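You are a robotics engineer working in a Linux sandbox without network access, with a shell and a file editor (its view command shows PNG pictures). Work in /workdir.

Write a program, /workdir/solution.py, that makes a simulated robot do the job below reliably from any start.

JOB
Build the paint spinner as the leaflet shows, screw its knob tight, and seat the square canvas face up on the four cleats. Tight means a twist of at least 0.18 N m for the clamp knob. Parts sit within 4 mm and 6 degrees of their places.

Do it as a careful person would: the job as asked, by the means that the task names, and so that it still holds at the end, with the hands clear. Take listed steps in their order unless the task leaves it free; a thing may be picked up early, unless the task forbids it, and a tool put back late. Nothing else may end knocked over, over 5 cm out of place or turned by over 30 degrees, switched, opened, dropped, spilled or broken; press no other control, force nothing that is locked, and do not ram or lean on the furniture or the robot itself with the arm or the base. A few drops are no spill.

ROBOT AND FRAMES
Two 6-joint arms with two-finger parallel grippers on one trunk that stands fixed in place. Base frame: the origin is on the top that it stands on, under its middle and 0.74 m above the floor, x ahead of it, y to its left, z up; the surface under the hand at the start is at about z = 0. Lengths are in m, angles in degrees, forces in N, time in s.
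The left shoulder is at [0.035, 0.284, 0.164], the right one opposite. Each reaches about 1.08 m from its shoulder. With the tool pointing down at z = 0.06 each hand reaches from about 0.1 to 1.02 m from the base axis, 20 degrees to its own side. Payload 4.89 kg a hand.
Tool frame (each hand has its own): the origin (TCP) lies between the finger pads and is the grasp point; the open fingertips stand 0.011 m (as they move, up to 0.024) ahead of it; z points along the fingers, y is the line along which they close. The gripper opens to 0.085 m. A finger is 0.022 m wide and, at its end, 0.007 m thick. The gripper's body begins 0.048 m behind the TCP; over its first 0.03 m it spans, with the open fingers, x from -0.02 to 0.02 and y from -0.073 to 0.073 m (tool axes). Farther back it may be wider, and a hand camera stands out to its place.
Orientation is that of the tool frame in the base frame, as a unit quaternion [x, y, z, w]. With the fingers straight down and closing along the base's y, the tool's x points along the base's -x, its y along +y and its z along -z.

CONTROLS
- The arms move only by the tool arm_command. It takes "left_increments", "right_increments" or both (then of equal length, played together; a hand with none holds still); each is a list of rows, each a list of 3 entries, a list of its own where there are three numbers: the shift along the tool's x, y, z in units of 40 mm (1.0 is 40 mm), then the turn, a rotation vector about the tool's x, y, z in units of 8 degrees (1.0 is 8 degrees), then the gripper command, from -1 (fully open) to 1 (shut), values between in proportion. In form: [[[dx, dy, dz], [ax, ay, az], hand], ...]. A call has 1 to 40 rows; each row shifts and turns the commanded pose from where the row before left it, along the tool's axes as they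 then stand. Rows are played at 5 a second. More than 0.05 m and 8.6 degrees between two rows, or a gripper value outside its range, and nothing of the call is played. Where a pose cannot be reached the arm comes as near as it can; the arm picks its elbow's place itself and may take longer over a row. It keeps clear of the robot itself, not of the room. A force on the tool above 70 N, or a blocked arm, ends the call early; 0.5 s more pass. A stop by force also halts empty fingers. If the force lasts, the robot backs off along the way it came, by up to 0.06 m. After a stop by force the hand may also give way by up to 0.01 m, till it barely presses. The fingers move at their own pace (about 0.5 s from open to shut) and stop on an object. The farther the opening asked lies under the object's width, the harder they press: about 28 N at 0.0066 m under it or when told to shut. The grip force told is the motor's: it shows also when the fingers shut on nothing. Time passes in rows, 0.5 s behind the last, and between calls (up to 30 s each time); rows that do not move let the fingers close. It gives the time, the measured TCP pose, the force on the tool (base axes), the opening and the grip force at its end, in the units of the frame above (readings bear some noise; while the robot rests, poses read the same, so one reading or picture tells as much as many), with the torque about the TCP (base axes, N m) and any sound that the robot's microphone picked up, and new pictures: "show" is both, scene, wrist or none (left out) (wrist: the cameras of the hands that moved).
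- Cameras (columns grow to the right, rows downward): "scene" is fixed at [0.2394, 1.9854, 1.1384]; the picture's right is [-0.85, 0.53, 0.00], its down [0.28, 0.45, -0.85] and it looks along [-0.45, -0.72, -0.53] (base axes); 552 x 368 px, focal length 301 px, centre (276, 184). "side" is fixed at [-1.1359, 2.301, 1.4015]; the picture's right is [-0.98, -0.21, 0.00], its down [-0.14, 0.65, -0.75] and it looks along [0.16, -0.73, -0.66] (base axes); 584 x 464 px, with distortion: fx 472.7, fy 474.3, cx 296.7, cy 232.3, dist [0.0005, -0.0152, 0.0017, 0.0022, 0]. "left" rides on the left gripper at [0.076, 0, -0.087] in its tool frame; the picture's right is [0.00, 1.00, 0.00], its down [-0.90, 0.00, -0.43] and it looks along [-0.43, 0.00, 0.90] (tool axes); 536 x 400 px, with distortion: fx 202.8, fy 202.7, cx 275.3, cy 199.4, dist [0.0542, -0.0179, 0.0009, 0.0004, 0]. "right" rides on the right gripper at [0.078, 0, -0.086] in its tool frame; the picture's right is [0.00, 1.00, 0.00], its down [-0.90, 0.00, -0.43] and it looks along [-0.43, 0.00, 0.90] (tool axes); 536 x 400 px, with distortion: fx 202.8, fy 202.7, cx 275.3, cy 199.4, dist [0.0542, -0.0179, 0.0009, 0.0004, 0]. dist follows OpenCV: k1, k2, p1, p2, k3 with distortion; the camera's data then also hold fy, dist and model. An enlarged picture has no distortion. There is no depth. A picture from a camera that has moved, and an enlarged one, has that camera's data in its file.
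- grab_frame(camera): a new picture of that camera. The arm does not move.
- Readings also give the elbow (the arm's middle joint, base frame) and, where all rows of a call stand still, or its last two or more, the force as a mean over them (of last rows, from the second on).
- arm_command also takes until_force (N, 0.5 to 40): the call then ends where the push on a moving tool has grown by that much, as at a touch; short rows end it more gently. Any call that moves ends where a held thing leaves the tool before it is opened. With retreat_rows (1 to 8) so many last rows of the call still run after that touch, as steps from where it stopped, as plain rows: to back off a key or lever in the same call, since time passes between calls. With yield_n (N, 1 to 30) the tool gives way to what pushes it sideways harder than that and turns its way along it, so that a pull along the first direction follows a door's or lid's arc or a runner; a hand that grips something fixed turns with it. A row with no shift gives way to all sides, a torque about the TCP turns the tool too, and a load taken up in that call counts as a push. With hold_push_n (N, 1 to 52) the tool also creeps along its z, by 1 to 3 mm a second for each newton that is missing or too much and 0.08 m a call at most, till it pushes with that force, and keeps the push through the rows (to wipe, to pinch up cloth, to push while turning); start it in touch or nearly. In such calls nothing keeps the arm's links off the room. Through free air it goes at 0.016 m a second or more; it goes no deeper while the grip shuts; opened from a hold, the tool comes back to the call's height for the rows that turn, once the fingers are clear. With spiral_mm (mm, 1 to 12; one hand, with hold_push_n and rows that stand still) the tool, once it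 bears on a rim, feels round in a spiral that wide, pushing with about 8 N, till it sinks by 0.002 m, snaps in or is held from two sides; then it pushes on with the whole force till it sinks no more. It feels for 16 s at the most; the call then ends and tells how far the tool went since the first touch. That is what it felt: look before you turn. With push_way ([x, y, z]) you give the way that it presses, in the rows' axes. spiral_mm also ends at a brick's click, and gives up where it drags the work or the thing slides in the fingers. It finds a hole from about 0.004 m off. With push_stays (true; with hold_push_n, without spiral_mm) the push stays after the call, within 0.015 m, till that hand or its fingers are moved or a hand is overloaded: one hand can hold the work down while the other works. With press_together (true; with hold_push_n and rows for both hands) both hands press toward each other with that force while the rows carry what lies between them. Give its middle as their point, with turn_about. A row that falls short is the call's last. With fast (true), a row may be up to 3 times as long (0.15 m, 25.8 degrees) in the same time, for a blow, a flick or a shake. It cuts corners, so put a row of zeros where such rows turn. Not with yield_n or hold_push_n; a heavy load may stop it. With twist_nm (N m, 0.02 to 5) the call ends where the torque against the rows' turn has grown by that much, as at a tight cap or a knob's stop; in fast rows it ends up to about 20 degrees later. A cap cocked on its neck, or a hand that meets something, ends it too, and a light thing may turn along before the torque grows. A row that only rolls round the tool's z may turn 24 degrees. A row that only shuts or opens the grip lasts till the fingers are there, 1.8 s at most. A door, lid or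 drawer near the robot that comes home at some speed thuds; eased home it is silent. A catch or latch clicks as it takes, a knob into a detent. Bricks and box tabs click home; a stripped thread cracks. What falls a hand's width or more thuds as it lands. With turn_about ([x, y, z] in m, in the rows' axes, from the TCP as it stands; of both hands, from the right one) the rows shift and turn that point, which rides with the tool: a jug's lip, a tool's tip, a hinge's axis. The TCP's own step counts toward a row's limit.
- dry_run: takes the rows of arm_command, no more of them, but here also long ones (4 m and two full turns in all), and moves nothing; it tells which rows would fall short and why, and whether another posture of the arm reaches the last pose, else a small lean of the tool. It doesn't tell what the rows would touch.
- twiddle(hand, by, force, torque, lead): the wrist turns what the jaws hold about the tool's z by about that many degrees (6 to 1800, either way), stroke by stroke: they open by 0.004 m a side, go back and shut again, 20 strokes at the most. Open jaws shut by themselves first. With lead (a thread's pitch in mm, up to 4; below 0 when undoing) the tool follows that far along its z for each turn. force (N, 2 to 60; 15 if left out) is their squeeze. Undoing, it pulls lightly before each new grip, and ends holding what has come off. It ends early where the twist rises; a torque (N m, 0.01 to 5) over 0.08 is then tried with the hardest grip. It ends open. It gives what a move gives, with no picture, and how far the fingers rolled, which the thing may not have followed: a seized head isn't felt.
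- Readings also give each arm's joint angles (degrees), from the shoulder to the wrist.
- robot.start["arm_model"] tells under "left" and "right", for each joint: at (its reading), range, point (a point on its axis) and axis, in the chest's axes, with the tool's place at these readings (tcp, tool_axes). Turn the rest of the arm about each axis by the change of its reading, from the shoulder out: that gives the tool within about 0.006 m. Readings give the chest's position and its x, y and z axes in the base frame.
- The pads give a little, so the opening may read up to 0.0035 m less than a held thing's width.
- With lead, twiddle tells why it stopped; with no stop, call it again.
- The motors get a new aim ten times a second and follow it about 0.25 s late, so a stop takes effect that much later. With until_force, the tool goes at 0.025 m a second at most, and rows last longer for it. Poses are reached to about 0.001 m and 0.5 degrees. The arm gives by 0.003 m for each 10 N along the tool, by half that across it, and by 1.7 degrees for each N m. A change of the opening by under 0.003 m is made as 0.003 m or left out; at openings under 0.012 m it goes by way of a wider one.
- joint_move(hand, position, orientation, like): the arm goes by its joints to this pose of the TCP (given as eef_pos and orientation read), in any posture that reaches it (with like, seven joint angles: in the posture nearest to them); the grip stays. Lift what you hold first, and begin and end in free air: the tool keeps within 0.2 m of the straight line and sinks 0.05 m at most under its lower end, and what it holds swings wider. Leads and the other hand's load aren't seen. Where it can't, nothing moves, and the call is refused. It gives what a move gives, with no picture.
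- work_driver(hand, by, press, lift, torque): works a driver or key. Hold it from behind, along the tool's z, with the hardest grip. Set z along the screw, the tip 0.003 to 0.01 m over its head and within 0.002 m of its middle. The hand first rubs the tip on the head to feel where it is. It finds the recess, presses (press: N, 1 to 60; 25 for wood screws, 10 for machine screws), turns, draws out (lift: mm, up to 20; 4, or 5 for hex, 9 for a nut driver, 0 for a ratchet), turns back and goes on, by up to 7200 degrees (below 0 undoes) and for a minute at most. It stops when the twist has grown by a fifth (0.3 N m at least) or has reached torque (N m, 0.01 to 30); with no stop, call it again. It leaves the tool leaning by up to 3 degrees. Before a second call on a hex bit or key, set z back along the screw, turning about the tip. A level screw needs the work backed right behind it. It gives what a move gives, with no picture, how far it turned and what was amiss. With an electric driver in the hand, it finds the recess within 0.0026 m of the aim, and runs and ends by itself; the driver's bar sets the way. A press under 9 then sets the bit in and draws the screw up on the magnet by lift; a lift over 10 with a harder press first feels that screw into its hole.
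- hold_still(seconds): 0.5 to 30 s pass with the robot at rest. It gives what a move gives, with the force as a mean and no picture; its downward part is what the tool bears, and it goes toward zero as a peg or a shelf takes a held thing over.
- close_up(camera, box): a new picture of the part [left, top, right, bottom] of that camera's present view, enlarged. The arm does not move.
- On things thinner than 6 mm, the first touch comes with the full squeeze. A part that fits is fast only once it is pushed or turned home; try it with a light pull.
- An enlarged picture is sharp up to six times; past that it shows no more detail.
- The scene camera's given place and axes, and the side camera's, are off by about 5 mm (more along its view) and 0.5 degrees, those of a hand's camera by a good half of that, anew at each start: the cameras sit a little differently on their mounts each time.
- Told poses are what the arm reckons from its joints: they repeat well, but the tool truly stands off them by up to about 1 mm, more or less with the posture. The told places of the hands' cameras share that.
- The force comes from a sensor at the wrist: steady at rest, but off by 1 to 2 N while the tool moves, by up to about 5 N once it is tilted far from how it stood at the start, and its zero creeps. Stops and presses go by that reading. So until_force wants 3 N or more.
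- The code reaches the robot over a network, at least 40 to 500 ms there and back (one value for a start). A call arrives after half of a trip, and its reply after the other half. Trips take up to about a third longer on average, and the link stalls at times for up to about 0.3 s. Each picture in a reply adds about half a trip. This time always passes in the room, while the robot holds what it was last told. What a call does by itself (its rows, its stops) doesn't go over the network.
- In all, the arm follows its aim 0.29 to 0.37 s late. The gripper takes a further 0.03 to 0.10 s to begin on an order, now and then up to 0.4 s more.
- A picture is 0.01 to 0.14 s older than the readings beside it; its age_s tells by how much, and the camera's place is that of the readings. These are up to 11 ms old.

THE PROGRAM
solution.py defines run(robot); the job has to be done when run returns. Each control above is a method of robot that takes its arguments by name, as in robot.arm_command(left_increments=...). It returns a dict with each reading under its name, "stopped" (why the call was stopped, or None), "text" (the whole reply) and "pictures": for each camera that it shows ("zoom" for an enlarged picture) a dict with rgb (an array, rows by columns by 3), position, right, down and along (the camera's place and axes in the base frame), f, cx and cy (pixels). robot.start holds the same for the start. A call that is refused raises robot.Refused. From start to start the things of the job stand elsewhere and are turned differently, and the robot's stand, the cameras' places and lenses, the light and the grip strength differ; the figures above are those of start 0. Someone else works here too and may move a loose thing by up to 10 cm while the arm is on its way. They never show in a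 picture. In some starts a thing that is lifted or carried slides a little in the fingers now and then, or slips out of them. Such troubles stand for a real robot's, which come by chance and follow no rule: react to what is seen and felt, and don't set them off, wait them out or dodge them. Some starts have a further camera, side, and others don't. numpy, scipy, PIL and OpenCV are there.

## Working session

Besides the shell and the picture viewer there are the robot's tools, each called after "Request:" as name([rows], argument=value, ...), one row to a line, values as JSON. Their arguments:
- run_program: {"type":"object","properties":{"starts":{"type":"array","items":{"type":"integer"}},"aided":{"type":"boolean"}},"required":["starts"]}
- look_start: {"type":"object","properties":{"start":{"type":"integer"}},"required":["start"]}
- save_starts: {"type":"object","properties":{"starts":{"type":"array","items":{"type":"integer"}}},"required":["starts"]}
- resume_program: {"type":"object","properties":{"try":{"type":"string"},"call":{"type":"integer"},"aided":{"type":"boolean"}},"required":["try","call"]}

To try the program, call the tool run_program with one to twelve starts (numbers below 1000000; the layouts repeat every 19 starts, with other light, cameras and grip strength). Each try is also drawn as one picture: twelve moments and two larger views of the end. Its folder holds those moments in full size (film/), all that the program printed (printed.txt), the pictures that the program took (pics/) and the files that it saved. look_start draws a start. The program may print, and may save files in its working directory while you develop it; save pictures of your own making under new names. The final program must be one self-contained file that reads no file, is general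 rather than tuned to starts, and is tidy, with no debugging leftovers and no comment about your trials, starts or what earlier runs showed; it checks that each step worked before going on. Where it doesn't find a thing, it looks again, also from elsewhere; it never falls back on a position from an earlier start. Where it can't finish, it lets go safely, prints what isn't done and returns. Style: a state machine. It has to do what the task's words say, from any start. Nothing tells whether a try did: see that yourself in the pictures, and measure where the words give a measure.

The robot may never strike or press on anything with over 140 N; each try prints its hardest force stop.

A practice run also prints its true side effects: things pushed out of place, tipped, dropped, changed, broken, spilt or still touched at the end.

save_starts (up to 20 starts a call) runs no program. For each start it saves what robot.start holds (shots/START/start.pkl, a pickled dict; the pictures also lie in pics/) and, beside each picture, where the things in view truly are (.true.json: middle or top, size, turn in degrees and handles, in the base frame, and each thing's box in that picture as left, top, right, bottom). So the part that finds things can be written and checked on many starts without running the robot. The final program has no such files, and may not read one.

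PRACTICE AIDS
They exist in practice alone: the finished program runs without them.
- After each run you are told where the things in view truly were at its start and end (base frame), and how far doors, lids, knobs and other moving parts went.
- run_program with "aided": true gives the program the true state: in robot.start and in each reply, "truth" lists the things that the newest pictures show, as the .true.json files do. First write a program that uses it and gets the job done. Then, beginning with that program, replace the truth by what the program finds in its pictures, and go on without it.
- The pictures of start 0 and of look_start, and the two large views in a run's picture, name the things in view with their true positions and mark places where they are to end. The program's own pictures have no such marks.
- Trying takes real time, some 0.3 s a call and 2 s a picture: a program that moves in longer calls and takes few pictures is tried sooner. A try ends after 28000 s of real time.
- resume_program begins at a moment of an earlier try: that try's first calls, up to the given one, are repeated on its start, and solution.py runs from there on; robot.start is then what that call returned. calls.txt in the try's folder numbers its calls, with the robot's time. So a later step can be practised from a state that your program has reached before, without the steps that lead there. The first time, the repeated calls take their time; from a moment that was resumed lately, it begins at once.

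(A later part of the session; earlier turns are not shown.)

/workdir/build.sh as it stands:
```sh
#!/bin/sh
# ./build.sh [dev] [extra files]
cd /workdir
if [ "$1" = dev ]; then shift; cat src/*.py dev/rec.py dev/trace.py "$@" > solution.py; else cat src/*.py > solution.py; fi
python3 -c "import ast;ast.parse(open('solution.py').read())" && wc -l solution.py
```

```bash
cd /workdir; grep -n "flip" dev/sim.py; export OMP_NUM_THREADS=1 OPENBLAS_NUM_THREADS=1; (python3 dev/sim.py 6,9,10 -v | grep -E "canvas|^[0-9]" > /tmp/a.txt & python3 dev/sim.py 14,16,17 -v | grep -E "canvas|^[0-9]" > /tmp/b.txt; wait); cat /tmp/a.txt /tmp/b.txt | cut -c1-250
```

```text
101:                if job.put.there.branch<0: out.append("flip")
plan canvas [ 431. -185.   85.] left cost 1.4+8.2 lean 14/90 w 17 [ 51.  39.  62.  90.  99. -38.] [-11.  27. 119.  55.  26. -90.] cpu 0.4 t 498
6 ok t599 cpu15  
plan canvas [ 390. -185.   85.] left cost 0.3+9.9 lean 0/90 w 17 [ 50.  29.  80. 109.  90. -40.] [ 66.  39.  96.  44. 164. -90.] cpu 0.4 t 479
9 ok t602 cpu21  
plan canvas [ 440. -236.   85.] right cost 1.3+8.9 lean 15/89 w 17 [ 16.  -2. 120. 114. 105. 107.] [ -6.  26. 119.  55.  21.  90.] cpu 0.3 t 506
10 ok t601 cpu15 ['detour cleat'] 
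plan canvas [ 440. -284.   85.] right cost 0.2+9.0 lean 0/90 w 17 [  0. -10. 126. 117.  90. -90.] [ 74.  39.  94.  44. 156. -90.] cpu 0.3 t 486
plan canvas [ 440. -284.   85.] right cost 0.2+9.0 lean 0/90 w 17 [  0. -10. 126. 117.  90.  90.] [ 74.  39.  94.  44. 156.  90.] cpu 0.3 t 506
plan canvas [ 440. -284.   85.] right cost 2.5+8.0 lean 30/90 w 17 [-20. -12. 131. 108.  62.  67.] [ -8.  25. 122.  57.  28.  90.] cpu 0.4 t 526
14 ok t634 cpu26 ['canvas APPROACH: there is no free way to the spinner for both hands x2'] 
plan canvas [ 440. -234.   85.] right cost 1.7+7.8 lean 15/90 w 17 [ -5. -11. 128. 117.  75.  85.] [  2.  30. 112.  52.  33.  90.] cpu 0.4 t 487
16 ok t610 cpu17  
plan canvas [ 440. -285.   86.] right cost 1.2+7.8 lean 14/90 w 17 [ 10.  -5. 123. 116. 105. -80.] [-10.  30. 112.  52.  30. -90.] cpu 0.2 t 508
17 ok t600 cpu14  
```

```bash
cd /workdir; export OMP_NUM_THREADS=1 OPENBLAS_NUM_THREADS=1; (time timeout 560 python3 dev/sim.py 19-58) 2>&1 | cut -c1-260
```

```text
19 ok t651 cpu19 ['canvas APPROACH: there is no free way to the spinner for both hands', 'under saw 4 in 47 s'] 
20 ok t646 cpu21 ['pinch knob'] 
21 ok t599 cpu16 ['flip'] 
23 ok t597 cpu12 ['under saw 4 in 46 s'] 
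29 ok t680 cpu42 ['detour cleat', 'canvas APPROACH: there is no free way to the spinner for both hands'] 
37 ok t635 cpu17 ['pinch hub'] 
38 ok t634 cpu17 ['pinch cleat'] 
40 ok t596 cpu13 ['under saw 4 in 47 s'] 
43 ok t583 cpu18 ['canvas CARRY: there is no free way to the spinner for both hands'] 
49 ok t610 cpu15 ['under saw 4 in 50 s'] 
55 ok t610 cpu15 ['under saw 4 in 45 s'] 
57 ok t616 cpu13 ['flip'] 
58 ok t704 cpu54 ['pinch cleat', 'canvas APPROACH: there is no free way to the spinner for both hands', 'canvas CARRY: there is no free way to the spinner for both hands x2'] 
clean 27 of 40 time,cpu [608.7778  14.3333]

real	6m5.240s
user	11m20.944s
sys	0m0.190s
```

```bash
cd /workdir; ./build.sh dev
```

```text
2766 solution.py
```

Request:
run_program(starts=[139,142,143,147,149,150,158,161,162,166,168,169])

```text
start 139: the program ran to its end; ended at 887 s after 384 calls; force stops 0; side effects: none; picture: runs/105_start139/film.png
truly, at the start (base frame, m): spinner foot middle [0.425, 0.056, 0.037], turned -18.0 degrees; spinner hub middle [0.194, 0.357, 0.039], turned -55.0 degrees; lower arm middle [0.335, 0.33, 0.015], turned -90.0 degrees; upper arm middle [0.41, 0.391, 0.015], turned -89.0 degrees; canvas cleat middle [0.384, -0.147, 0.033], turned 106.0 degrees; canvas cleat middle [0.388, -0.194, 0.033], turned 80.0 degrees; canvas cleat middle [0.408, -0.317, 0.033], turned 14.0 degrees; canvas cleat middle [0.336, -0.237, 0.033], turned -156.0 degrees; square canvas middle [0.43, -0.185, 0.085], turned -90.0 degrees; spinner leaflet middle [0.635, 0.044, 0.133], turned -89.0 degrees; mailer leaflet middle [0.623, 0.585, 0.133], turned -90.0 degrees
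truly, at the end (base frame, m): spinner foot middle [0.425, 0.056, 0.037], turned -18.0 degrees; thrust bearing middle [0.426, 0.056, 0.038], turned -68.0 degrees; spinner hub middle [0.425, 0.055, 0.073], turned 135.0 degrees; lower arm middle [0.425, 0.055, 0.081], turned -134.0 degrees; upper arm middle [0.425, 0.055, 0.081], turned -44.0 degrees; canvas cleat middle [0.378, 0.005, 0.1], turned 61.0 degrees; canvas cleat middle [0.473, 0.105, 0.1], turned 35.0 degrees; square canvas middle [0.425, 0.054, 0.122], turned 1.0 degrees
APPROACH: the bearing is not where it was
The spinner is built, its knob is tight and the canvas is seated.

start 142: the program ran to its end; ended at 882 s after 386 calls; force stops 0; side effects: none; picture: runs/105_start142/film.png
truly, at the start (base frame, m): spinner foot middle [0.402, 0.075, 0.037], turned -179.0 degrees; spinner hub middle [0.203, 0.095, 0.039], turned -47.0 degrees; lower arm middle [0.295, 0.33, 0.015], turned -90.0 degrees; upper arm middle [0.393, 0.343, 0.015], turned 107.0 degrees; square canvas middle [0.39, -0.185, 0.085], turned -90.0 degrees; spinner leaflet middle [0.585, 0.057, 0.133], turned -90.0 degrees; mailer leaflet middle [0.574, 0.585, 0.133], turned -90.0 degrees; spinner board middle [0.305, 0.065, 0.017], turned -90.0 degrees
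truly, at the end (base frame, m): spinner foot middle [0.402, 0.075, 0.037], turned -179.0 degrees; thrust bearing middle [0.402, 0.075, 0.038], turned -102.0 degrees; spinner hub middle [0.402, 0.075, 0.073], turned -97.0 degrees; lower arm middle [0.402, 0.075, 0.081], turned 174.0 degrees; upper arm middle [0.402, 0.075, 0.081], turned 84.0 degrees; canvas cleat middle [0.47, 0.068, 0.1], turned -161.0 degrees; square canvas middle [0.402, 0.076, 0.122], turned 129.0 degrees
The spinner is built, its knob is tight and the canvas is seated.

start 143: the program ran to its end; ended at 967 s after 392 calls; force stops 0; side effects: none; picture: runs/105_start143/film.png
truly, at the start (base frame, m): spinner foot middle [0.416, -0.014, 0.037], turned 122.0 degrees; thrust bearing middle [0.193, 0.038, 0.014], turned -69.0 degrees; spinner hub middle [0.192, 0.343, 0.039], turned 116.0 degrees; lower arm middle [0.337, 0.341, 0.015], turned -103.0 degrees; upper arm middle [0.437, 0.332, 0.015], turned -105.0 degrees; brass washer middle [0.245, -0.165, 0.019], turned -90.0 degrees; canvas cleat middle [0.383, -0.17, 0.033], turned -154.0 degrees; canvas cleat middle [0.498, -0.258, 0.033], turned 177.0 degrees; canvas cleat middle [0.378, -0.308, 0.021], turned 93.0 degrees; canvas cleat middle [0.327, -0.439, 0.012], turned 132.0 degrees; square canvas middle [0.44, -0.235, 0.085], turned -90.0 degrees; clamp knob middle [0.251, -0.291, 0.017], turned -141.0 degrees; spinner leaflet middle [0.63, 0.015, 0.133], turned -90.0 degrees; spinner board middle [0.355, 0.015, 0.017], turned -90.0 degrees; mailer leaflet middle [0.623, 0.535, 0.133], turned -90.0 degrees
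truly, at the end (base frame, m): spinner foot middle [0.416, -0.014, 0.037], turned 122.0 degrees; thrust bearing middle [0.416, -0.014, 0.038], turned -69.0 degrees; spinner hub middle [0.416, -0.014, 0.073], turned 43.0 degrees; lower arm middle [0.415, -0.014, 0.081], turned -137.0 degrees; upper arm middle [0.415, -0.014, 0.081], turned -46.0 degrees; canvas cleat middle [0.463, -0.063, 0.1], turned -114.0 degrees; canvas cleat middle [0.368, 0.036, 0.1], turned 82.0 degrees; square canvas middle [0.416, -0.014, 0.122], turned 178.0 degrees
The spinner is built, its knob is tight and the canvas is seated.

start 147: the program ran to its end; ended at 2359 s after 1246 calls; force stops 0; side effects: none; picture: runs/105_start147/film.png
truly, at the start (base frame, m): spinner foot middle [0.331, -0.058, 0.037], turned 144.0 degrees; spinner hub middle [0.209, 0.27, 0.039], turned -144.0 degrees; lower arm middle [0.34, 0.265, 0.015], turned -81.0 degrees; upper arm middle [0.483, 0.248, 0.015], turned -94.0 degrees; canvas cleat middle [0.476, 0.074, 0.033], turned -109.0 degrees; canvas cleat middle [0.478, -0.295, 0.033], turned -16.0 degrees; square canvas middle [0.44, -0.285, 0.085], turned -90.0 degrees; clamp knob middle [0.177, -0.316, 0.01], turned 43.0 degrees; spinner leaflet middle [0.634, -0.029, 0.133], turned -90.0 degrees; mailer leaflet middle [0.624, 0.485, 0.133], turned -90.0 degrees; spinner board middle [0.355, -0.035, 0.017], turned -90.0 degrees
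truly, at the end (base frame, m): spinner foot middle [0.331, -0.058, 0.037], turned 144.0 degrees; spinner hub middle [0.332, -0.058, 0.073], turned -96.0 degrees; lower arm middle [0.331, -0.058, 0.081], turned -96.0 degrees; upper arm middle [0.332, -0.058, 0.081], turned -5.0 degrees; canvas cleat middle [0.342, 0.041, 0.097], turned -168.0 degrees; canvas cleat middle [0.524, -0.02, 0.018], turned -14.0 degrees; canvas cleat middle [0.401, -0.065, 0.1], turned -106.0 degrees; canvas cleat middle [0.324, -0.127, 0.1], turned 89.0 degrees; square canvas middle [0.44, -0.285, 0.085], turned -90.0 degrees; clamp knob middle [0.332, -0.058, 0.099], turned -116.0 degrees
CARRY: the lower arm slipped out of the fingers
CARRY: the cleat slipped out of the fingers
SET_ASIDE: the cleat slipped out of the fingers
AUDIT: the spinner has moved or turned
SET_ASIDE: the cleat slipped out of the fingers
APPROACH: the cleat lies otherwise than it seemed to
SURVEY: not found: cleat, cleat
SURVEY: not found: cleat, cleat
SURVEY: not found: cleat, cleat
SURVEY: not found: cleat, cleat
SURVEY: not found: cleat, cleat
SURVEY: not found: cleat, cleat
SURVEY: not found: cleat, cleat
SURVEY: not found: cleat, cleat
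SURVEY: not found: cleat, cleat
SURVEY: not found: cleat, cleat
SURVEY: not found: cleat, cleat
SURVEY: not found: cleat, cleat
SURVEY: not found: cleat, cleat
Not done: put in a cleat; put in a cleat; seat the canvas

start 149: the program ran to its end; ended at 1059 s after 407 calls; force stops 0; side effects: none; picture: runs/105_start149/film.png
truly, at the start (base frame, m): spinner foot middle [0.325, -0.009, 0.037], turned 101.0 degrees; spinner hub middle [0.213, 0.374, 0.039], turned -114.0 degrees; lower arm middle [0.345, 0.28, 0.015], turned -90.0 degrees; upper arm middle [0.439, 0.299, 0.015], turned -63.0 degrees; canvas cleat middle [0.402, -0.204, 0.033], turned 96.0 degrees; canvas cleat middle [0.481, -0.295, 0.033], turned 21.0 degrees; canvas cleat middle [0.388, -0.308, 0.033], turned -63.0 degrees; canvas cleat middle [0.335, -0.372, 0.033], turned 39.0 degrees; square canvas middle [0.44, -0.235, 0.085], turned -90.0 degrees; spinner leaflet middle [0.637, 0.017, 0.133], turned -90.0 degrees; spinner board middle [0.355, 0.015, 0.017], turned -90.0 degrees
truly, at the end (base frame, m): spinner foot middle [0.325, -0.009, 0.037], turned 101.0 degrees; thrust bearing middle [0.325, -0.009, 0.038], turned -171.0 degrees; spinner hub middle [0.325, -0.009, 0.073], turned -175.0 degrees; lower arm middle [0.325, -0.009, 0.081], turned 6.0 degrees; upper arm middle [0.325, -0.009, 0.081], turned -84.0 degrees; canvas cleat middle [0.256, -0.016, 0.1], turned 12.0 degrees; canvas cleat middle [0.317, 0.06, 0.1], turned 14.0 degrees; canvas cleat middle [0.394, -0.002, 0.1], turned -176.0 degrees; canvas cleat middle [0.333, -0.078, 0.1], turned 104.0 degrees; square canvas middle [0.326, -0.009, 0.122], turned -39.0 degrees
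GRASP: the fingers did not close on the cleat as they should
APPROACH: the cleat is not where it was
AUDIT: a pose is out of reach
The spinner is built, its knob is tight and the canvas is seated.

start 150: the program ran to its end; ended at 925 s after 400 calls; force stops 0; side effects: none; picture: runs/105_start150/film.png
truly, at the start (base frame, m): spinner foot middle [0.438, -0.061, 0.037], turned -91.0 degrees; thrust bearing middle [0.261, 0.078, 0.014], turned 11.0 degrees; spinner hub middle [0.15, 0.237, 0.027], turned -125.0 degrees; lower arm middle [0.345, 0.23, 0.015], turned -90.0 degrees; upper arm middle [0.448, 0.257, 0.015], turned -99.0 degrees; brass washer middle [0.245, -0.215, 0.019], turned -90.0 degrees; canvas cleat middle [0.378, 0.075, 0.033], turned -31.0 degrees; canvas cleat middle [0.368, -0.477, 0.012], turned -162.0 degrees; canvas cleat middle [0.492, -0.357, 0.033], turned -172.0 degrees; canvas cleat middle [0.497, -0.267, 0.033], turned 95.0 degrees; square canvas middle [0.44, -0.285, 0.085], turned -90.0 degrees; clamp knob middle [0.298, -0.032, 0.017], turned -155.0 degrees; spinner leaflet middle [0.637, -0.071, 0.133], turned -91.0 degrees; mailer leaflet middle [0.624, 0.485, 0.133], turned -90.0 degrees; spinner board middle [0.355, -0.035, 0.017], turned -90.0 degrees
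truly, at the end (base frame, m): spinner foot middle [0.438, -0.061, 0.037], turned -91.0 degrees; thrust bearing middle [0.438, -0.061, 0.038], turned 146.0 degrees; spinner hub middle [0.438, -0.061, 0.073], turned -131.0 degrees; lower arm middle [0.438, -0.061, 0.081], turned -40.0 degrees; upper arm middle [0.438, -0.061, 0.081], turned 49.0 degrees; brass washer middle [0.438, -0.061, 0.089], turned -40.0 degrees; canvas cleat middle [0.484, -0.008, 0.1], turned -87.0 degrees; canvas cleat middle [0.491, -0.105, 0.1], turned -159.0 degrees; canvas cleat middle [0.394, -0.113, 0.1], turned -82.0 degrees; square canvas middle [0.439, -0.061, 0.122], turned -175.0 degrees; clamp knob middle [0.438, -0.061, 0.099], turned 40.0 degrees
APPROACH: the hub lies otherwise than it seemed to
GRASP: the fingers did not close on the cleat as they should
APPROACH: the cleat is not where it was
The spinner is built, its knob is tight and the canvas is seated.

start 158: the program ran to its end; ended at 1102 s after 454 calls; force stops 0; side effects: none; picture: runs/105_start158/film.png
truly, at the start (base frame, m): spinner foot middle [0.425, 0.055, 0.037], turned -18.0 degrees; spinner hub middle [0.194, 0.356, 0.039], turned -55.0 degrees; lower arm middle [0.335, 0.329, 0.015], turned -90.0 degrees; upper arm middle [0.41, 0.39, 0.015], turned -89.0 degrees; canvas cleat middle [0.384, -0.148, 0.033], turned 106.0 degrees; canvas cleat middle [0.388, -0.195, 0.033], turned 80.0 degrees; canvas cleat middle [0.408, -0.318, 0.033], turned 14.0 degrees; canvas cleat middle [0.336, -0.238, 0.033], turned -156.0 degrees; square canvas middle [0.43, -0.186, 0.085], turned -90.0 degrees; clamp knob middle [0.269, -0.332, 0.017], turned -99.0 degrees; spinner leaflet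 middle [0.635, 0.043, 0.133], turned -89.0 degrees; mailer leaflet middle [0.624, 0.585, 0.133], turned -90.0 degrees; spinner board middle [0.345, 0.064, 0.017], turned -90.0 degrees
truly, at the end (base frame, m): spinner foot middle [0.425, 0.055, 0.037], turned -18.0 degrees; thrust bearing middle [0.425, 0.055, 0.038], turned -7.0 degrees; spinner hub middle [0.425, 0.055, 0.073], turned -45.0 degrees; lower arm middle [0.425, 0.055, 0.081], turned -134.0 degrees; upper arm middle [0.425, 0.055, 0.081], turned -45.0 degrees; canvas cleat middle [0.377, 0.005, 0.1], turned 18.0 degrees; canvas cleat middle [0.473, 0.104, 0.1], turned 36.0 degrees; square canvas middle [0.425, 0.054, 0.122], turned 0.0 degrees
APPROACH: the washer is not where it was
APPROACH: the knob is not where it was
CARRY: the cleat slipped out of the fingers
The spinner is built, its knob is tight and the canvas is seated.

start 161: the program ran to its end; ended at 1060 s after 426 calls; force stops 0; side effects: none; picture: runs/105_start161/film.png
truly, at the start (base frame, m): spinner foot middle [0.402, 0.075, 0.037], turned -179.0 degrees; thrust bearing middle [0.174, 0.421, 0.014], turned -111.0 degrees; spinner hub middle [0.203, 0.095, 0.039], turned -47.0 degrees; lower arm middle [0.295, 0.33, 0.015], turned -90.0 degrees; upper arm middle [0.393, 0.343, 0.015], turned 107.0 degrees; brass washer middle [0.195, -0.115, 0.019], turned -90.0 degrees; canvas cleat middle [0.285, -0.033, 0.033], turned 169.0 degrees; canvas cleat middle [0.311, -0.34, 0.033], turned 146.0 degrees; canvas cleat middle [0.325, -0.219, 0.033], turned -151.0 degrees; canvas cleat middle [0.324, -0.292, 0.033], turned -167.0 degrees; square canvas middle [0.39, -0.185, 0.085], turned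 -90.0 degrees; clamp knob middle [0.106, 0.086, 0.008], turned 102.0 degrees; spinner leaflet middle [0.585, 0.057, 0.133], turned -90.0 degrees; mailer leaflet middle [0.574, 0.585, 0.133], turned -90.0 degrees; spinner board middle [0.305, 0.065, 0.017], turned -90.0 degrees
truly, at the end (base frame, m): spinner foot middle [0.402, 0.075, 0.037], turned -179.0 degrees; thrust bearing middle [0.402, 0.075, 0.038], turned 95.0 degrees; spinner hub middle [0.402, 0.075, 0.073], turned -98.0 degrees; lower arm middle [0.402, 0.075, 0.081], turned 172.0 degrees; upper arm middle [0.401, 0.075, 0.081], turned 83.0 degrees; brass washer middle [0.401, 0.075, 0.089], turned -125.0 degrees; canvas cleat middle [0.334, 0.085, 0.1], turned 86.0 degrees; canvas cleat middle [0.471, 0.067, 0.1], turned -146.0 degrees; canvas cleat middle [0.411, 0.144, 0.1], turned -68.0 degrees; square canvas middle [0.403, 0.076, 0.122], turned 127.0 degrees; clamp knob middle [0.402, 0.075, 0.099], turned 88.0 degrees
APPROACH: the bearing is not where it was
APPROACH: the washer is not where it was
The spinner is built, its knob is tight and the canvas is seated.

start 162: the program ran to its end; ended at 917 s after 384 calls; force stops 0; side effects: none; picture: runs/105_start162/film.png
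truly, at the start (base frame, m): spinner foot middle [0.416, -0.014, 0.037], turned 122.0 degrees; spinner hub middle [0.192, 0.343, 0.039], turned 116.0 degrees; lower arm middle [0.337, 0.341, 0.015], turned -103.0 degrees; upper arm middle [0.437, 0.332, 0.015], turned -105.0 degrees; canvas cleat middle [0.383, -0.17, 0.033], turned -154.0 degrees; canvas cleat middle [0.498, -0.258, 0.033], turned 177.0 degrees; canvas cleat middle [0.378, -0.308, 0.021], turned 93.0 degrees; canvas cleat middle [0.327, -0.439, 0.012], turned 132.0 degrees; square canvas middle [0.44, -0.235, 0.085], turned -90.0 degrees; spinner leaflet middle [0.63, 0.015, 0.133], turned -90.0 degrees; spinner board middle [0.355, 0.015, 0.017], turned -90.0 degrees; mailer leaflet middle [0.623, 0.535, 0.133], turned -90.0 degrees
truly, at the end (base frame, m): spinner foot middle [0.416, -0.014, 0.037], turned 122.0 degrees; thrust bearing middle [0.416, -0.014, 0.038], turned -69.0 degrees; spinner hub middle [0.416, -0.014, 0.073], turned 44.0 degrees; lower arm middle [0.416, -0.014, 0.081], turned -136.0 degrees; upper arm middle [0.415, -0.014, 0.081], turned -45.0 degrees; canvas cleat middle [0.368, 0.035, 0.1], turned -112.0 degrees; canvas cleat middle [0.464, -0.063, 0.1], turned 92.0 degrees; square canvas middle [0.416, -0.013, 0.122], turned 179.0 degrees
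The spinner is built, its knob is tight and the canvas is seated.

start 166: the program ran to its end; ended at 892 s after 395 calls; force stops 0; side effects: none; picture: runs/105_start166/film.png
truly, at the start (base frame, m): spinner foot middle [0.331, -0.058, 0.037], turned 144.0 degrees; spinner hub middle [0.209, 0.27, 0.039], turned -144.0 degrees; lower arm middle [0.34, 0.265, 0.015], turned -81.0 degrees; upper arm middle [0.483, 0.248, 0.015], turned -94.0 degrees; canvas cleat middle [0.476, 0.074, 0.033], turned -109.0 degrees; canvas cleat middle [0.478, -0.295, 0.033], turned -16.0 degrees; canvas cleat middle [0.369, -0.336, 0.033], turned 174.0 degrees; square canvas middle [0.44, -0.285, 0.085], turned -90.0 degrees; clamp knob middle [0.177, -0.316, 0.01], turned 43.0 degrees; spinner leaflet middle [0.634, -0.029, 0.133], turned -90.0 degrees; mailer leaflet middle [0.624, 0.485, 0.133], turned -90.0 degrees; spinner board middle [0.355, -0.035, 0.017], turned -90.0 degrees
truly, at the end (base frame, m): spinner foot middle [0.331, -0.058, 0.037], turned 144.0 degrees; thrust bearing middle [0.332, -0.058, 0.038], turned 5.0 degrees; spinner hub middle [0.331, -0.058, 0.073], turned -176.0 degrees; lower arm middle [0.331, -0.058, 0.081], turned 4.0 degrees; upper arm middle [0.331, -0.058, 0.081], turned -85.0 degrees; canvas cleat middle [0.401, -0.053, 0.1], turned -169.0 degrees; canvas cleat middle [0.326, 0.011, 0.1], turned -11.0 degrees; canvas cleat middle [0.338, -0.127, 0.1], turned 143.0 degrees; square canvas middle [0.332, -0.058, 0.122], turned -131.0 degrees
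APPROACH: the knob lies otherwise than it seemed to
APPROACH: there is no free way to the spinner for both hands
APPROACH: there is no free way to the spinner for both hands
The spinner is built, its knob is tight and the canvas is seated.

start 168: the program ran to its end; ended at 1015 s after 441 calls; force stops 0; side effects: none; picture: runs/105_start168/film.png
truly, at the start (base frame, m): spinner foot middle [0.325, -0.009, 0.037], turned 101.0 degrees; thrust bearing middle [0.033, 0.175, 0.005], turned -43.0 degrees; spinner hub middle [0.213, 0.374, 0.039], turned -114.0 degrees; lower arm middle [0.345, 0.28, 0.015], turned -90.0 degrees; upper arm middle [0.439, 0.299, 0.015], turned -63.0 degrees; canvas cleat middle [0.402, -0.204, 0.033], turned 96.0 degrees; canvas cleat middle [0.481, -0.295, 0.033], turned 21.0 degrees; canvas cleat middle [0.388, -0.308, 0.033], turned -63.0 degrees; canvas cleat middle [0.335, -0.372, 0.033], turned 39.0 degrees; square canvas middle [0.44, -0.235, 0.085], turned -90.0 degrees; spinner leaflet middle [0.637, 0.017, 0.133], turned -90.0 degrees; spinner board middle [0.355, 0.015, 0.017], turned -90.0 degrees
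truly, at the end (base frame, m): spinner foot middle [0.325, -0.009, 0.037], turned 101.0 degrees; thrust bearing middle [0.325, -0.008, 0.038], turned -44.0 degrees; spinner hub middle [0.325, -0.009, 0.073], turned -176.0 degrees; lower arm middle [0.325, -0.008, 0.081], turned 4.0 degrees; upper arm middle [0.325, -0.008, 0.081], turned -85.0 degrees; canvas cleat middle [0.256, -0.013, 0.1], turned 12.0 degrees; canvas cleat middle [0.331, -0.077, 0.1], turned 35.0 degrees; canvas cleat middle [0.32, 0.061, 0.1], turned -20.0 degrees; canvas cleat middle [0.395, -0.003, 0.1], turned 123.0 degrees; square canvas middle [0.325, -0.008, 0.122], turned -131.0 degrees
GRASP: the bearing slipped out of the fingers
AUDIT: a pose is out of reach
AUDIT: a pose is out of reach
AUDIT: a pose is out of reach
AUDIT: a pose is out of reach
The spinner is built, its knob is tight and the canvas is seated.

start 169: the program ran to its end; ended at 991 s after 428 calls; force stops 0; side effects: none; picture: runs/105_start169/film.png
truly, at the start (base frame, m): spinner foot middle [0.438, -0.061, 0.037], turned -91.0 degrees; spinner hub middle [0.15, 0.237, 0.027], turned -125.0 degrees; lower arm middle [0.345, 0.23, 0.015], turned -90.0 degrees; upper arm middle [0.448, 0.257, 0.015], turned -99.0 degrees; canvas cleat middle [0.378, 0.075, 0.033], turned -31.0 degrees; canvas cleat middle [0.368, -0.477, 0.012], turned -162.0 degrees; canvas cleat middle [0.492, -0.357, 0.033], turned -172.0 degrees; canvas cleat middle [0.497, -0.267, 0.033], turned 95.0 degrees; square canvas middle [0.44, -0.285, 0.085], turned -90.0 degrees; clamp knob middle [0.298, -0.032, 0.017], turned -155.0 degrees; spinner leaflet middle [0.637, -0.071, 0.133], turned -91.0 degrees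; mailer leaflet middle [0.624, 0.485, 0.133], turned -90.0 degrees; spinner board middle [0.355, -0.035, 0.017], turned -90.0 degrees
truly, at the end (base frame, m): spinner foot middle [0.438, -0.061, 0.037], turned -91.0 degrees; thrust bearing middle [0.439, -0.061, 0.038], turned -108.0 degrees; spinner hub middle [0.438, -0.061, 0.073], turned -128.0 degrees; lower arm middle [0.438, -0.061, 0.081], turned -37.0 degrees; upper arm middle [0.438, -0.061, 0.081], turned 52.0 degrees; canvas cleat middle [0.494, -0.103, 0.1], turned -109.0 degrees; square canvas middle [0.439, -0.061, 0.122], turned -173.0 degrees; clamp knob middle [0.438, -0.061, 0.099], turned 26.0 degrees
GRASP: the canvas slipped out of the fingers
The spinner is built, its knob is tight and the canvas is seated.
```

```bash
cd /workdir; grep -v "feel" runs/105_start147/log.txt | awk '/PLAN cleat/{f=1} f' | cut -c1-230 | head -120
```

```text
PLAN cleat #244 t637 cpu41
    plan right  cost 1.2+0.0 lean 0/0 w 27 [ -9. -11. 147. 135.  90. -57.] [ 27.  -6. 130. 123.  90.  25.]
APPROACH cleat #244 t637 cpu42
    inspect v73 sh 0.86 True cleat [ 367.8 -335.9   33. ] t0 y6 
GRASP cleat #248 t649 cpu42
  #250 arm_com right {'until_force': 5} [0.368, -0.3359, 0.058] F [-0.2, -0.5, 0.2] w 0.0447  
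  #252 arm_com right {'until_force': 12} [0.3675, -0.3359, 0.1097] F [-0.5, -0.5, -0.3] w 0.0267  
CARRY cleat #252 t659 cpu42
    gauge v74 sh 0.83  cleat [ 367.2 -335.7   84.4] t0 y6 d [-0.1  0.3  0.1] r [ 0.2  0.3 -0. ] w 26.7
INSERT cleat #254 t664 cpu42
    locate v75 sh 0.66  hub [330.6 -58.2  72.7] t0 y6 
    gauge v76 sh 0.85  cleat [ 337.5 -127.2  133.7] t0 y-39 d [-0.1 -0.4  0.1] r [-0.1  0.1  0. ] w 26.7
    hole v77 sh 0.79 [ 338.2 -127.1   78.5] moved [ 0.  -0.3] out [ 0.11 -0.99]
CHECK cleat #272 t693 cpu43
    locate v78 sh 0.64  hub [330.6 -58.1  72.7] t0 y6 
    is_seated v79 sh 0.80 True cleat [ 338.4 -127.3   99.8] t0 y-84 
PLAN cleat #274 t693 cpu43
    plan right  cost 1.0+0.1 lean 0/0 w 27 [-29. -20. 152. 132.  90.  37.] [ 32.   8. 116. 123.  90. -58.]
APPROACH cleat #274 t693 cpu43
    inspect v80 sh 0.84 True cleat [ 337.5 -419.9   33. ] t0 y1 
GRASP cleat #277 t700 cpu44
  #279 arm_com right {'until_force': 5} [0.3382, -0.4196, 0.0582] F [-0.4, -0.7, 0.5] w 0.0452  
  #281 arm_com right {'until_force': 12} [0.3384, -0.4197, 0.1099] F [-0.5, -0.1, -0.3] w 0.0265  
CARRY cleat #281 t710 cpu44
    gauge v81 sh 0.85  cleat [ 337.7 -419.8   84.7] t1 y1 d [-0.1  0.2 -0.2] r [ 0.7  0.3 -0. ] w 26.5
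  #283 arm_com right {} [0.3533, -0.1985, 0.1967] F [-0.3, -0.3, 0.1] w 0.0 stopped in row 20 (right hand): the held thing left the tool; the commanded pose is now the measured one ['heard: thud']
TROUBLE carry the cleat slipped out of the fingers
RECOVER cleat #283 t715 cpu44
  #284 hold_st right {'seconds': 1.0} [0.3534, -0.1985, 0.1968] F [-0.4, -0.4, 0.0] w 0.0  
AUDIT cleat #284 t717 cpu44
    locate v82 sh 0.65  hub [331.3 -58.7  72.7] t0 y6 
    is_seated v83 sh 0.08 False cleat None 
    is_seated v84 sh 0.08 False cleat None 
    is_seated v85 sh 0.11 False cleat None 
    is_seated v86 sh 0.82 True cleat [ 339.  -127.5   99.9] t0 y-84 
PLAN cleat #290 t721 cpu45
    plan left  cost 0.0+0.1 lean 0/0 w 27 [ 25.  19. 114. 133.  90.  13.] [ 41.  17. 103. 121.  90. -46.]
APPROACH cleat #290 t721 cpu45
    inspect v87 sh 0.85 True cleat [475.1  73.7  33. ] t0 y5 
GRASP cleat #293 t728 cpu45
  #295 arm_com left {'until_force': 5} [0.4755, 0.073, 0.0588] F [-1.4, -0.2, -0.1] w 0.0455  
  #297 arm_com left {'until_force': 12} [0.4749, 0.0733, 0.1104] F [-0.7, -0.7, -0.8] w 0.0265  
CARRY cleat #297 t738 cpu45
    gauge v88 sh 0.88  cleat [474.6  73.   84.4] t1 y5 d [-0.4 -1.   0. ] r [-1.2  0.5  0. ] w 26.5
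INSERT cleat #299 t742 cpu45
    locate v89 sh 0.75  hub [330.6 -58.9  72.7] t0 y6 
    gauge v90 sh 0.79  cleat [399.9 -52.1 134.7] t1 y-69 d [-0.4  0.7 -0.7] r [-0.1 -0.4  0. ] w 26.5
    hole v91 sh 0.70 [400.1 -51.9  78.5] moved [0.8 0.1] out [0.99 0.1 ]
CHECK cleat #317 t771 cpu46
    locate v92 sh 0.71  hub [330.8 -59.   72.7] t0 y5 
    is_seated v93 sh 0.87 True cleat [399.7 -52.9 100.2] t0 y5 
PLAN cleat #319 t771 cpu46
    plan right  cost 3.3+1.7 lean 30/29 w 27 [  1.  21. 107.  99.  94.  -6.] [ 52.  11. 110.  96. 107. -33.]
APPROACH cleat #319 t771 cpu48
    inspect v94 sh 0.97 True cleat [ 477.6 -294.6   33. ] t0 y0 
GRASP cleat #323 t784 cpu48
  #325 arm_com right {'until_force': 5} [0.4853, -0.2934, 0.0583] F [-0.6, 0.9, 1.2] w 0.0455  
  #327 arm_com right {'until_force': 12} [0.485, -0.2935, 0.1072] F [-0.9, 0.6, 0.1] w 0.0267  
CARRY cleat #327 t794 cpu48
    gauge v95 sh 0.93  cleat [ 477.3 -294.5   81.8] t0 y0 d [-0.   0.2 -0.1] r [ 0.2 -0.1  0.1] w 26.7
INSERT cleat #329 t800 cpu49
    locate v96 sh 0.67  hub [331.6 -58.6  72.7] t0 y5 
    gauge v97 sh 0.98  cleat [261.2 -64.9 134.6] t1 y80 d [ 0.   0.1 -0.6] r [-0.2 -0.2 -0.1] w 26.7
    hole v100 sh 0.88 [262.1 -64.1  78.5] moved [-0.8  1.1] out [-1.  -0.1]
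CHECK cleat #353 t836 cpu49
    locate v101 sh 0.68  hub [331.4 -58.2  72.7] t0 y5 
    is_seated v102 sh 0.98 True cleat [261.5 -63.7 101.1] t0 y-175 
SURVEY cleat #355 t836 cpu49
     [('cleat', ([407, -259, 20], 80)), ('canvas', ([440, -284, 85], 90))]
PLAN cleat #376 t873 cpu50
    plan left detour cost 4.6+2.6 lean 30/30 w 47 [ 61.  43.  89. 153. 112.  46.] [ 22.  13. 153. 195.  95.   9.]
APPROACH cleat #376 t873 cpu52
    inspect v111 sh 0.70 True cleat [ 406.9 -260.3   20.6] t80 y-91 
GRASP cleat #379 t884 cpu53
  #382 arm_com left {'until_force': 5} [0.3916, -0.2571, 0.036] F [-1.2, 0.2, 1.6] w 0.066  
  #384 arm_com left {'until_force': 12} [0.3912, -0.2573, 0.0843] F [-1.5, 0.7, 0.7] w 0.0385  
SET_ASIDE cleat #384 t896 cpu53
  #385 arm_com left {} [0.4237, -0.0112, 0.1591] F [-1.0, 0.4, 1.7] w 0.0 stopped in row 19 (left hand): the held thing left the tool; the commanded pose is now the measured one ['heard: thud, thud, thud']
TROUBLE set_aside the cleat slipped out of the fingers
RECOVER cleat #385 t901 cpu53
  #386 hold_st right {'seconds': 1.0} [0.4203, -0.3799, 0.3601] F [-0.4, 0.3, 0.3] w 0.0853  
AUDIT cleat #386 t902 cpu53
    locate v112 sh 0.44 EXC hub [331.3 -58.2  72.7] t0 y-98 
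TROUBLE audit the spinner has moved or turned
RECOVER cleat #388 t905 cpu55
AUDIT cleat #388 t905 cpu55
    locate v113 sh 0.46  hub [331.3 -58.1  72.7] t0 y-97 
    is_seated v114 sh 0.10 False cleat None 
    is_seated v115 sh 0.12 False cleat None 
    is_seated v116 sh 0.11 False cleat None 
    is_seated v117 sh 0.14 False cleat None 
    is_seated v118 sh 0.10 False cleat None 
    is_seated v119 sh 0.18 False cleat None 
    is_seated v120 sh 0.13 False cleat None 
    is_seated v121 sh 0.13 False cleat None 
SURVEY cleat #400 t920 cpu57
     [('cleat', ([222, -19, 20], 80)), ('cleat', ([88, -3, 11], 79)), ('cleat', None), ('cleat', None), ('canvas', ([440, -284, 85], 90))]
AUDIT cleat #444 t998 cpu61
    locate v140 sh 0.62  hub [330.6 -57.7  72.7] t0 y-97 
    is_seated v141 sh 0.12 False cleat None 
    is_seated v142 sh 0.19 False cleat None 
    is_seated v143 sh 0.15 False cleat None 
    is_seated v144 sh 0.12 False cleat None 
PLAN cleat #450 t1003 cpu62
    plan right detour cost 3.3+2.0 lean 29/29 w 31 [ 67.  19. 120. 126. 117. -63.] [43. 42. 77. 99. 68. 46.]
APPROACH cleat #450 t1003 cpu67
    inspect v145 sh 0.72 True cleat [222.  -18.1  20.8] t79 y-27 
GRASP cleat #453 t1018 cpu68
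  #455 arm_com right {'until_force': 5} [0.2118, -0.0048, 0.0367] F [0.5, -0.3, 0.5] w 0.0493  
  #457 arm_com right {'until_force': 12} [0.2116, -0.005, 0.0855] F [-0.1, -0.2, -0.4] w 0.0187  
SET_ASIDE cleat #457 t1028 cpu68
  #458 arm_com right {} [0.3641, 0.1604, 0.1666] F [-0.8, 0.3, 0.6] w 0.0 stopped in row 21 (right hand): the held thing left the tool; the commanded pose is now the measured one ['heard: thud']
TROUBLE set_aside the cleat slipped out of the fingers
RECOVER cleat #458 t1033 cpu68
  #459 hold_st right {'seconds': 1.0} [0.3642, 0.1599, 0.1663] F [-0.4, 0.3, 0.3] w 0.0  
AUDIT cleat #459 t1035 cpu68
    locate v146 sh 0.65  hub [331.1 -58.7  72.7] t0 y-96 
    is_seated v147 sh 0.09 False cleat None 
    is_seated v148 sh 0.10 False cleat None 
    is_seated v149 sh 0.16 False cleat None 
```

```bash
cd /workdir; grep -h -B2 -A3 "out of reach, app" runs/105_start168/log.txt runs/105_start149/log.txt | cut -c1-330; grep -l "leant" runs/105*/log.txt
```

```text
    is_seated v110 sh 0.90 True canvas None 
    locate v111 sh 0.77  hub [325.3  -7.8  72.7] t0 y4 
  #409 arm_com right {} [0.2489, 0.0363, 0.272] F [-0.5, 1.1, -2.4] w 0.0274  ['right hand out of reach, approached as far as the arm can: row 18 (row 18: the arm would meet the other arm; short by 0.008 m and 4.0 degrees)']
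TROUBLE audit a pose is out of reach
RECOVER  #410 t927 cpu63
AUDIT  #410 t927 cpu63
    is_seated v112 sh 0.89 True canvas None 
    locate v113 sh 0.81  hub [324.1  -7.1  72.7] t0 y4 
  #420 arm_com right {} [0.2587, 0.0156, 0.2966] F [-1.1, 2.3, -3.5] w 0.0274  ['right hand out of reach, approached as far as the arm can: row 6 (row 6: the arm would meet the other arm; short by 0.028 m and 5.0 degrees)']
TROUBLE audit a pose is out of reach
RECOVER  #421 t960 cpu66
AUDIT  #421 t960 cpu66
  #422 arm_com right {} [0.219, 0.054, 0.2729] F [-0.4, 1.0, -1.9] w 0.0274  ['right hand out of reach, approached as far as the arm can: row 4 (row 4: the arm would meet the other arm; short by 0.006 m and 7.0 degrees)']
TROUBLE audit a pose is out of reach
RECOVER  #423 t963 cpu67
AUDIT  #423 t963 cpu67
  #425 arm_com right {} [0.2242, 0.0494, 0.2796] F [-0.9, 2.4, -2.6] w 0.0274  ['right hand out of reach, approached as far as the arm can: row 3 (row 3: the arm would meet the other arm; short by 0.009 m and 5.0 degrees)']
TROUBLE audit a pose is out of reach
RECOVER  #426 t968 cpu67
AUDIT  #427 t973 cpu70
--
    is_seated v102 sh 0.92 True canvas None 
    locate v103 sh 0.83  hub [325.3  -9.1  72.8] t0 y6 
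  #387 arm_com right {} [0.2506, 0.034, 0.2726] F [0.4, -0.5, -1.5] w 0.0363  ['right hand out of reach, approached as far as the arm can: row 18 (row 18: the arm would meet the other arm; short by 0.008 m and 4.0 degrees)']
TROUBLE audit a pose is out of reach
RECOVER  #388 t985 cpu50
AUDIT  #388 t985 cpu50
```

```bash
cd /workdir; grep -v "feel\|is_seated.*False" runs/105_start147/log.txt | awk '/AUDIT cleat #459/{f=1} f' | cut -c1-200 | head -75; cat dev/show.py | head -60; ls runs/105_start147/film
```

```text
AUDIT cleat #459 t1035 cpu68
    locate v146 sh 0.65  hub [331.1 -58.7  72.7] t0 y-96 
PLAN cleat #466 t1045 cpu69
    plan left detour cost 5.3+1.6 lean 29/30 w 29 [ 54.  16. 123. 116.  71.  37.] [ 16.  17. 117. 104.  88.   3.]
APPROACH cleat #466 t1045 cpu72
    inspect v151 sh 0.70 True cleat [88.3 -2.8 11.8] t78 y-174 
GRASP cleat #469 t1055 cpu72
  #472 arm_com left {'until_force': 5} [0.1036, -0.0084, 0.028] F [0.0, -0.3, -1.8] w 0.0473  
  #474 arm_com left {'until_force': 12} [0.1308, -0.0158, 0.0771] F [-0.5, -0.2, -2.1] w 0.0187  
SET_ASIDE cleat #474 t1067 cpu72
  #476 arm_com left {'until_force': 4} [0.3787, 0.179, 0.0391] F [-0.2, -0.3, -1.0] w 0.0187 TOUCH 
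RECOVER cleat #478 t1080 cpu72
PLAN cleat #478 t1080 cpu72
    plan right  cost 2.7+3.3 lean 27/50 w 27 [ 61.  35. 103. 154. 113.  53.] [ 16.  17. 106.  76.  73.  15.]
APPROACH cleat #478 t1080 cpu73
    inspect v152 sh 0.87 True cleat [362.4 182.7  20.7] t80 y-173 
TROUBLE approach the cleat lies otherwise than it seemed to
RECOVER cleat #482 t1092 cpu73
PLAN cleat #482 t1092 cpu73
    plan right  cost 4.0+2.4 lean 40/40 w 27 [ 67.  40.  96. 144. 130.  78.] [ 16.  10. 112.  85.  74.  20.]
APPROACH cleat #482 t1092 cpu74
    inspect v153 sh 0.88 True cleat [362.5 182.8  20.6] t81 y-172 
GRASP cleat #486 t1101 cpu74
  #488 arm_com right {'until_force': 5} [0.3411, 0.1886, 0.0343] F [0.1, -1.0, 0.0] w 0.0452  
  #490 arm_com right {'until_force': 12} [0.3408, 0.1884, 0.0833] F [0.3, -0.8, -0.5] w 0.0265  
CARRY cleat #490 t1110 cpu74
    gauge v154 sh 0.92  cleat [362.5 183.   69.5] t80 y-173 d [-0.1  0.4  0.3] r [0.2 0.4 0.1] w 26.5
INSERT cleat #492 t1116 cpu74
    locate v155 sh 0.66  hub [330.7 -58.1  72.7] t0 y-96 
    gauge v156 sh 0.99  cleat [ 323.  -126.9  134.2] t0 y174 d [0.5 0.2 0.4] r [-0.   0.2 -0. ] w 26.5
    hole v158 sh 0.88 [ 323.  -126.4   78.5] moved [-0.5  0.3] out [-0.1  -0.99]
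CHECK cleat #513 t1148 cpu75
    locate v159 sh 0.65  hub [330.7 -58.4  72.7] t0 y-96 
    is_seated v160 sh 0.97 True cleat [ 323.4 -126.7  101.2] t0 y-96 
SURVEY cleat #515 t1148 cpu75
     [('cleat', ([402, 152, 21], 79)), ('cleat', None), ('cleat', None), ('canvas', ([440, -284, 86], 90))]
AUDIT cleat #559 t1228 cpu77
    locate v179 sh 0.65  hub [331.  -58.5  72.7] t0 y-96 
    is_seated v180 sh 0.84 True cleat [ 324.2 -127.1   99.5] t0 y-96 
PLAN cleat #565 t1232 cpu78
    plan right  cost 1.6+5.8 lean 4/75 w 27 [ 47.  32.  99. 136.  90.  -2.] [ 48.  47.  70.  45. 125. -11.]
APPROACH cleat #565 t1232 cpu78
    inspect v184 sh 0.79 True cleat [401.5 151.9  21.3] t80 y-126 
GRASP cleat #569 t1247 cpu79
  #572 arm_com right {'until_force': 5} [0.393, 0.1419, 0.0374] F [-0.5, 0.0, 0.8] w 0.0452  
  #574 arm_com right {'until_force': 12} [0.3929, 0.1417, 0.0901] F [-0.9, -0.1, 0.1] w 0.0265  
CARRY cleat #574 t1259 cpu79
    gauge v185 sh 0.89  cleat [400.6 151.7  73.7] t80 y-125 d [0.6 0.6 0.1] r [-0.  -0.3 -0.1] w 26.5
INSERT cleat #576 t1264 cpu79
    locate v186 sh 0.76  hub [330.  -57.2  72.7] t0 y-95 
    gauge v187 sh 0.84  cleat [400.  -65.4 133.4] t0 y-96 d [-0.7 -0.2  0.3] r [-0.  -0.2 -0. ] w 26.5
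    hole v188 sh 0.80 [399.8 -64.   78.5] moved [ 1.1 -0.5] out [ 1.   -0.09]
CHECK cleat #594 t1293 cpu79
    locate v189 sh 0.81  hub [330.  -57.3  72.7] t0 y-95 
    is_seated v190 sh 0.89 True cleat [400.1 -63.8 100.8] t1 y-5 
SURVEY cleat #596 t1293 cpu80
TROUBLE survey not found: cleat, cleat
RECOVER cleat #641 t1375 cpu81
AUDIT cleat #641 t1375 cpu81
    locate v209 sh 0.66  hub [331.  -58.6  72.7] t0 y-96 
    is_seated v210 sh 0.83 True cleat [ 324.2 -127.4   99.3] t0 y-96 
    is_seated v212 sh 0.78 True cleat [400.1 -64.9 100.2] t0 y-6 
SURVEY cleat #647 t1380 cpu82
TROUBLE survey not found: cleat, cleat
RECOVER cleat #691 t1456 cpu83
AUDIT cleat #691 t1456 cpu83
    locate v232 sh 0.65  hub [331.2 -58.4  72.7] t0 y-95 
    is_seated v233 sh 0.85 True cleat [ 324.3 -127.4   99.5] t0 y-95 
    is_seated v235 sh 0.86 True cleat [400.3 -64.5 100.6] t0 y-5 
SURVEY cleat #697 t1461 cpu84
TROUBLE survey not found: cleat, cleat
RECOVER cleat #741 t1537 cpu86
AUDIT cleat #741 t1537 cpu86
    locate v255 sh 0.67  hub [330.3 -58.1  72.7] t0 y-96 
    is_seated v256 sh 0.83 True cleat [ 323.4 -126.8   99.4] t0 y-96 
"""python3 dev/show.py RUN kinds|v1,v2 [cols width] -> /tmp/m.png with fitted outlines"""
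import sys; sys.path.insert(0,'/workdir/dev')
from data import *
def events(run):
    f=open(os.path.join(run,'events.pkl'),'rb'); out=[]
    while True:
        try: out.append(pickle.load(f))
        except Exception: return out
def scene_of(S,sn):
    sc=S.Scene()
    if sn['board'] is not None: sc.board.pose=sc.leaflets.pose=sn['board']; sc.room.pose=S.upright(sn['board'][:3,3])
    for p,T in zip(sc.parts,sn['poses']): p.pose=T
    sc.seats={sc.parts[k]:s for k,s in sn['seats'].items()}; sc.spinner=sn['spinner']
    return sc
def rundir(r): return glob.glob('/workdir/runs/%03d_start%s'%(int(r.split('_')[0]),r.split('_')[1]))[0]
if __name__=='__main__':
    S=source(); ims=[]; cols,w=4,400
    for a in sys.argv[1:]:
        if ':' not in a: cols,w=map(int,a.split('x')); continue
        run,sel=a.split(':'); sel=sel.split(','); R=load_views(rundir(run))
        for e in events(rundir(run)):
            if 'v0' not in e or e['kind']=='sweep' and 'sweep' not in sel and not any(x.isdigit() for x in sel): continue
            for i in range(e['v0'],e['v1']) or [e['v1']-1]:
                if e['kind'] in sel or str(i) in sel:
                    v=make_view(S,R[i]); im=bgr(v); sc=scene_of(S,e['after']); s0=scene_of(S,e['before'])
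                    P=[sc.parts.index(p) for p in sc.seats] if e['kind']=='locate' else [e['part']] if e['part'] is not None else []
                    for k in P:
                        if sc.parts[k].pose is not None: draw_outline(S,im,v,sc.parts[k].shape,sc.parts[k].pose)
                        elif s0.parts[k].pose is not None: draw_outline(S,im,v,sc.parts[k].shape,s0.parts[k].pose,(255,0,255))
                    ims.append(label(im,'%s v%d %s %.2f'%(run,i,e['kind'],e['share'])))
    cv2.imwrite('/tmp/m.png',mont(ims,cols,w))
00_0s.png
01_55s.png
02_125s.png
03_201s.png
04_318s.png
05_534s.png
06_867s.png
07_1072s.png
08_1320s.png
09_1624s.png
10_2005s.png
11_2359s.png
```

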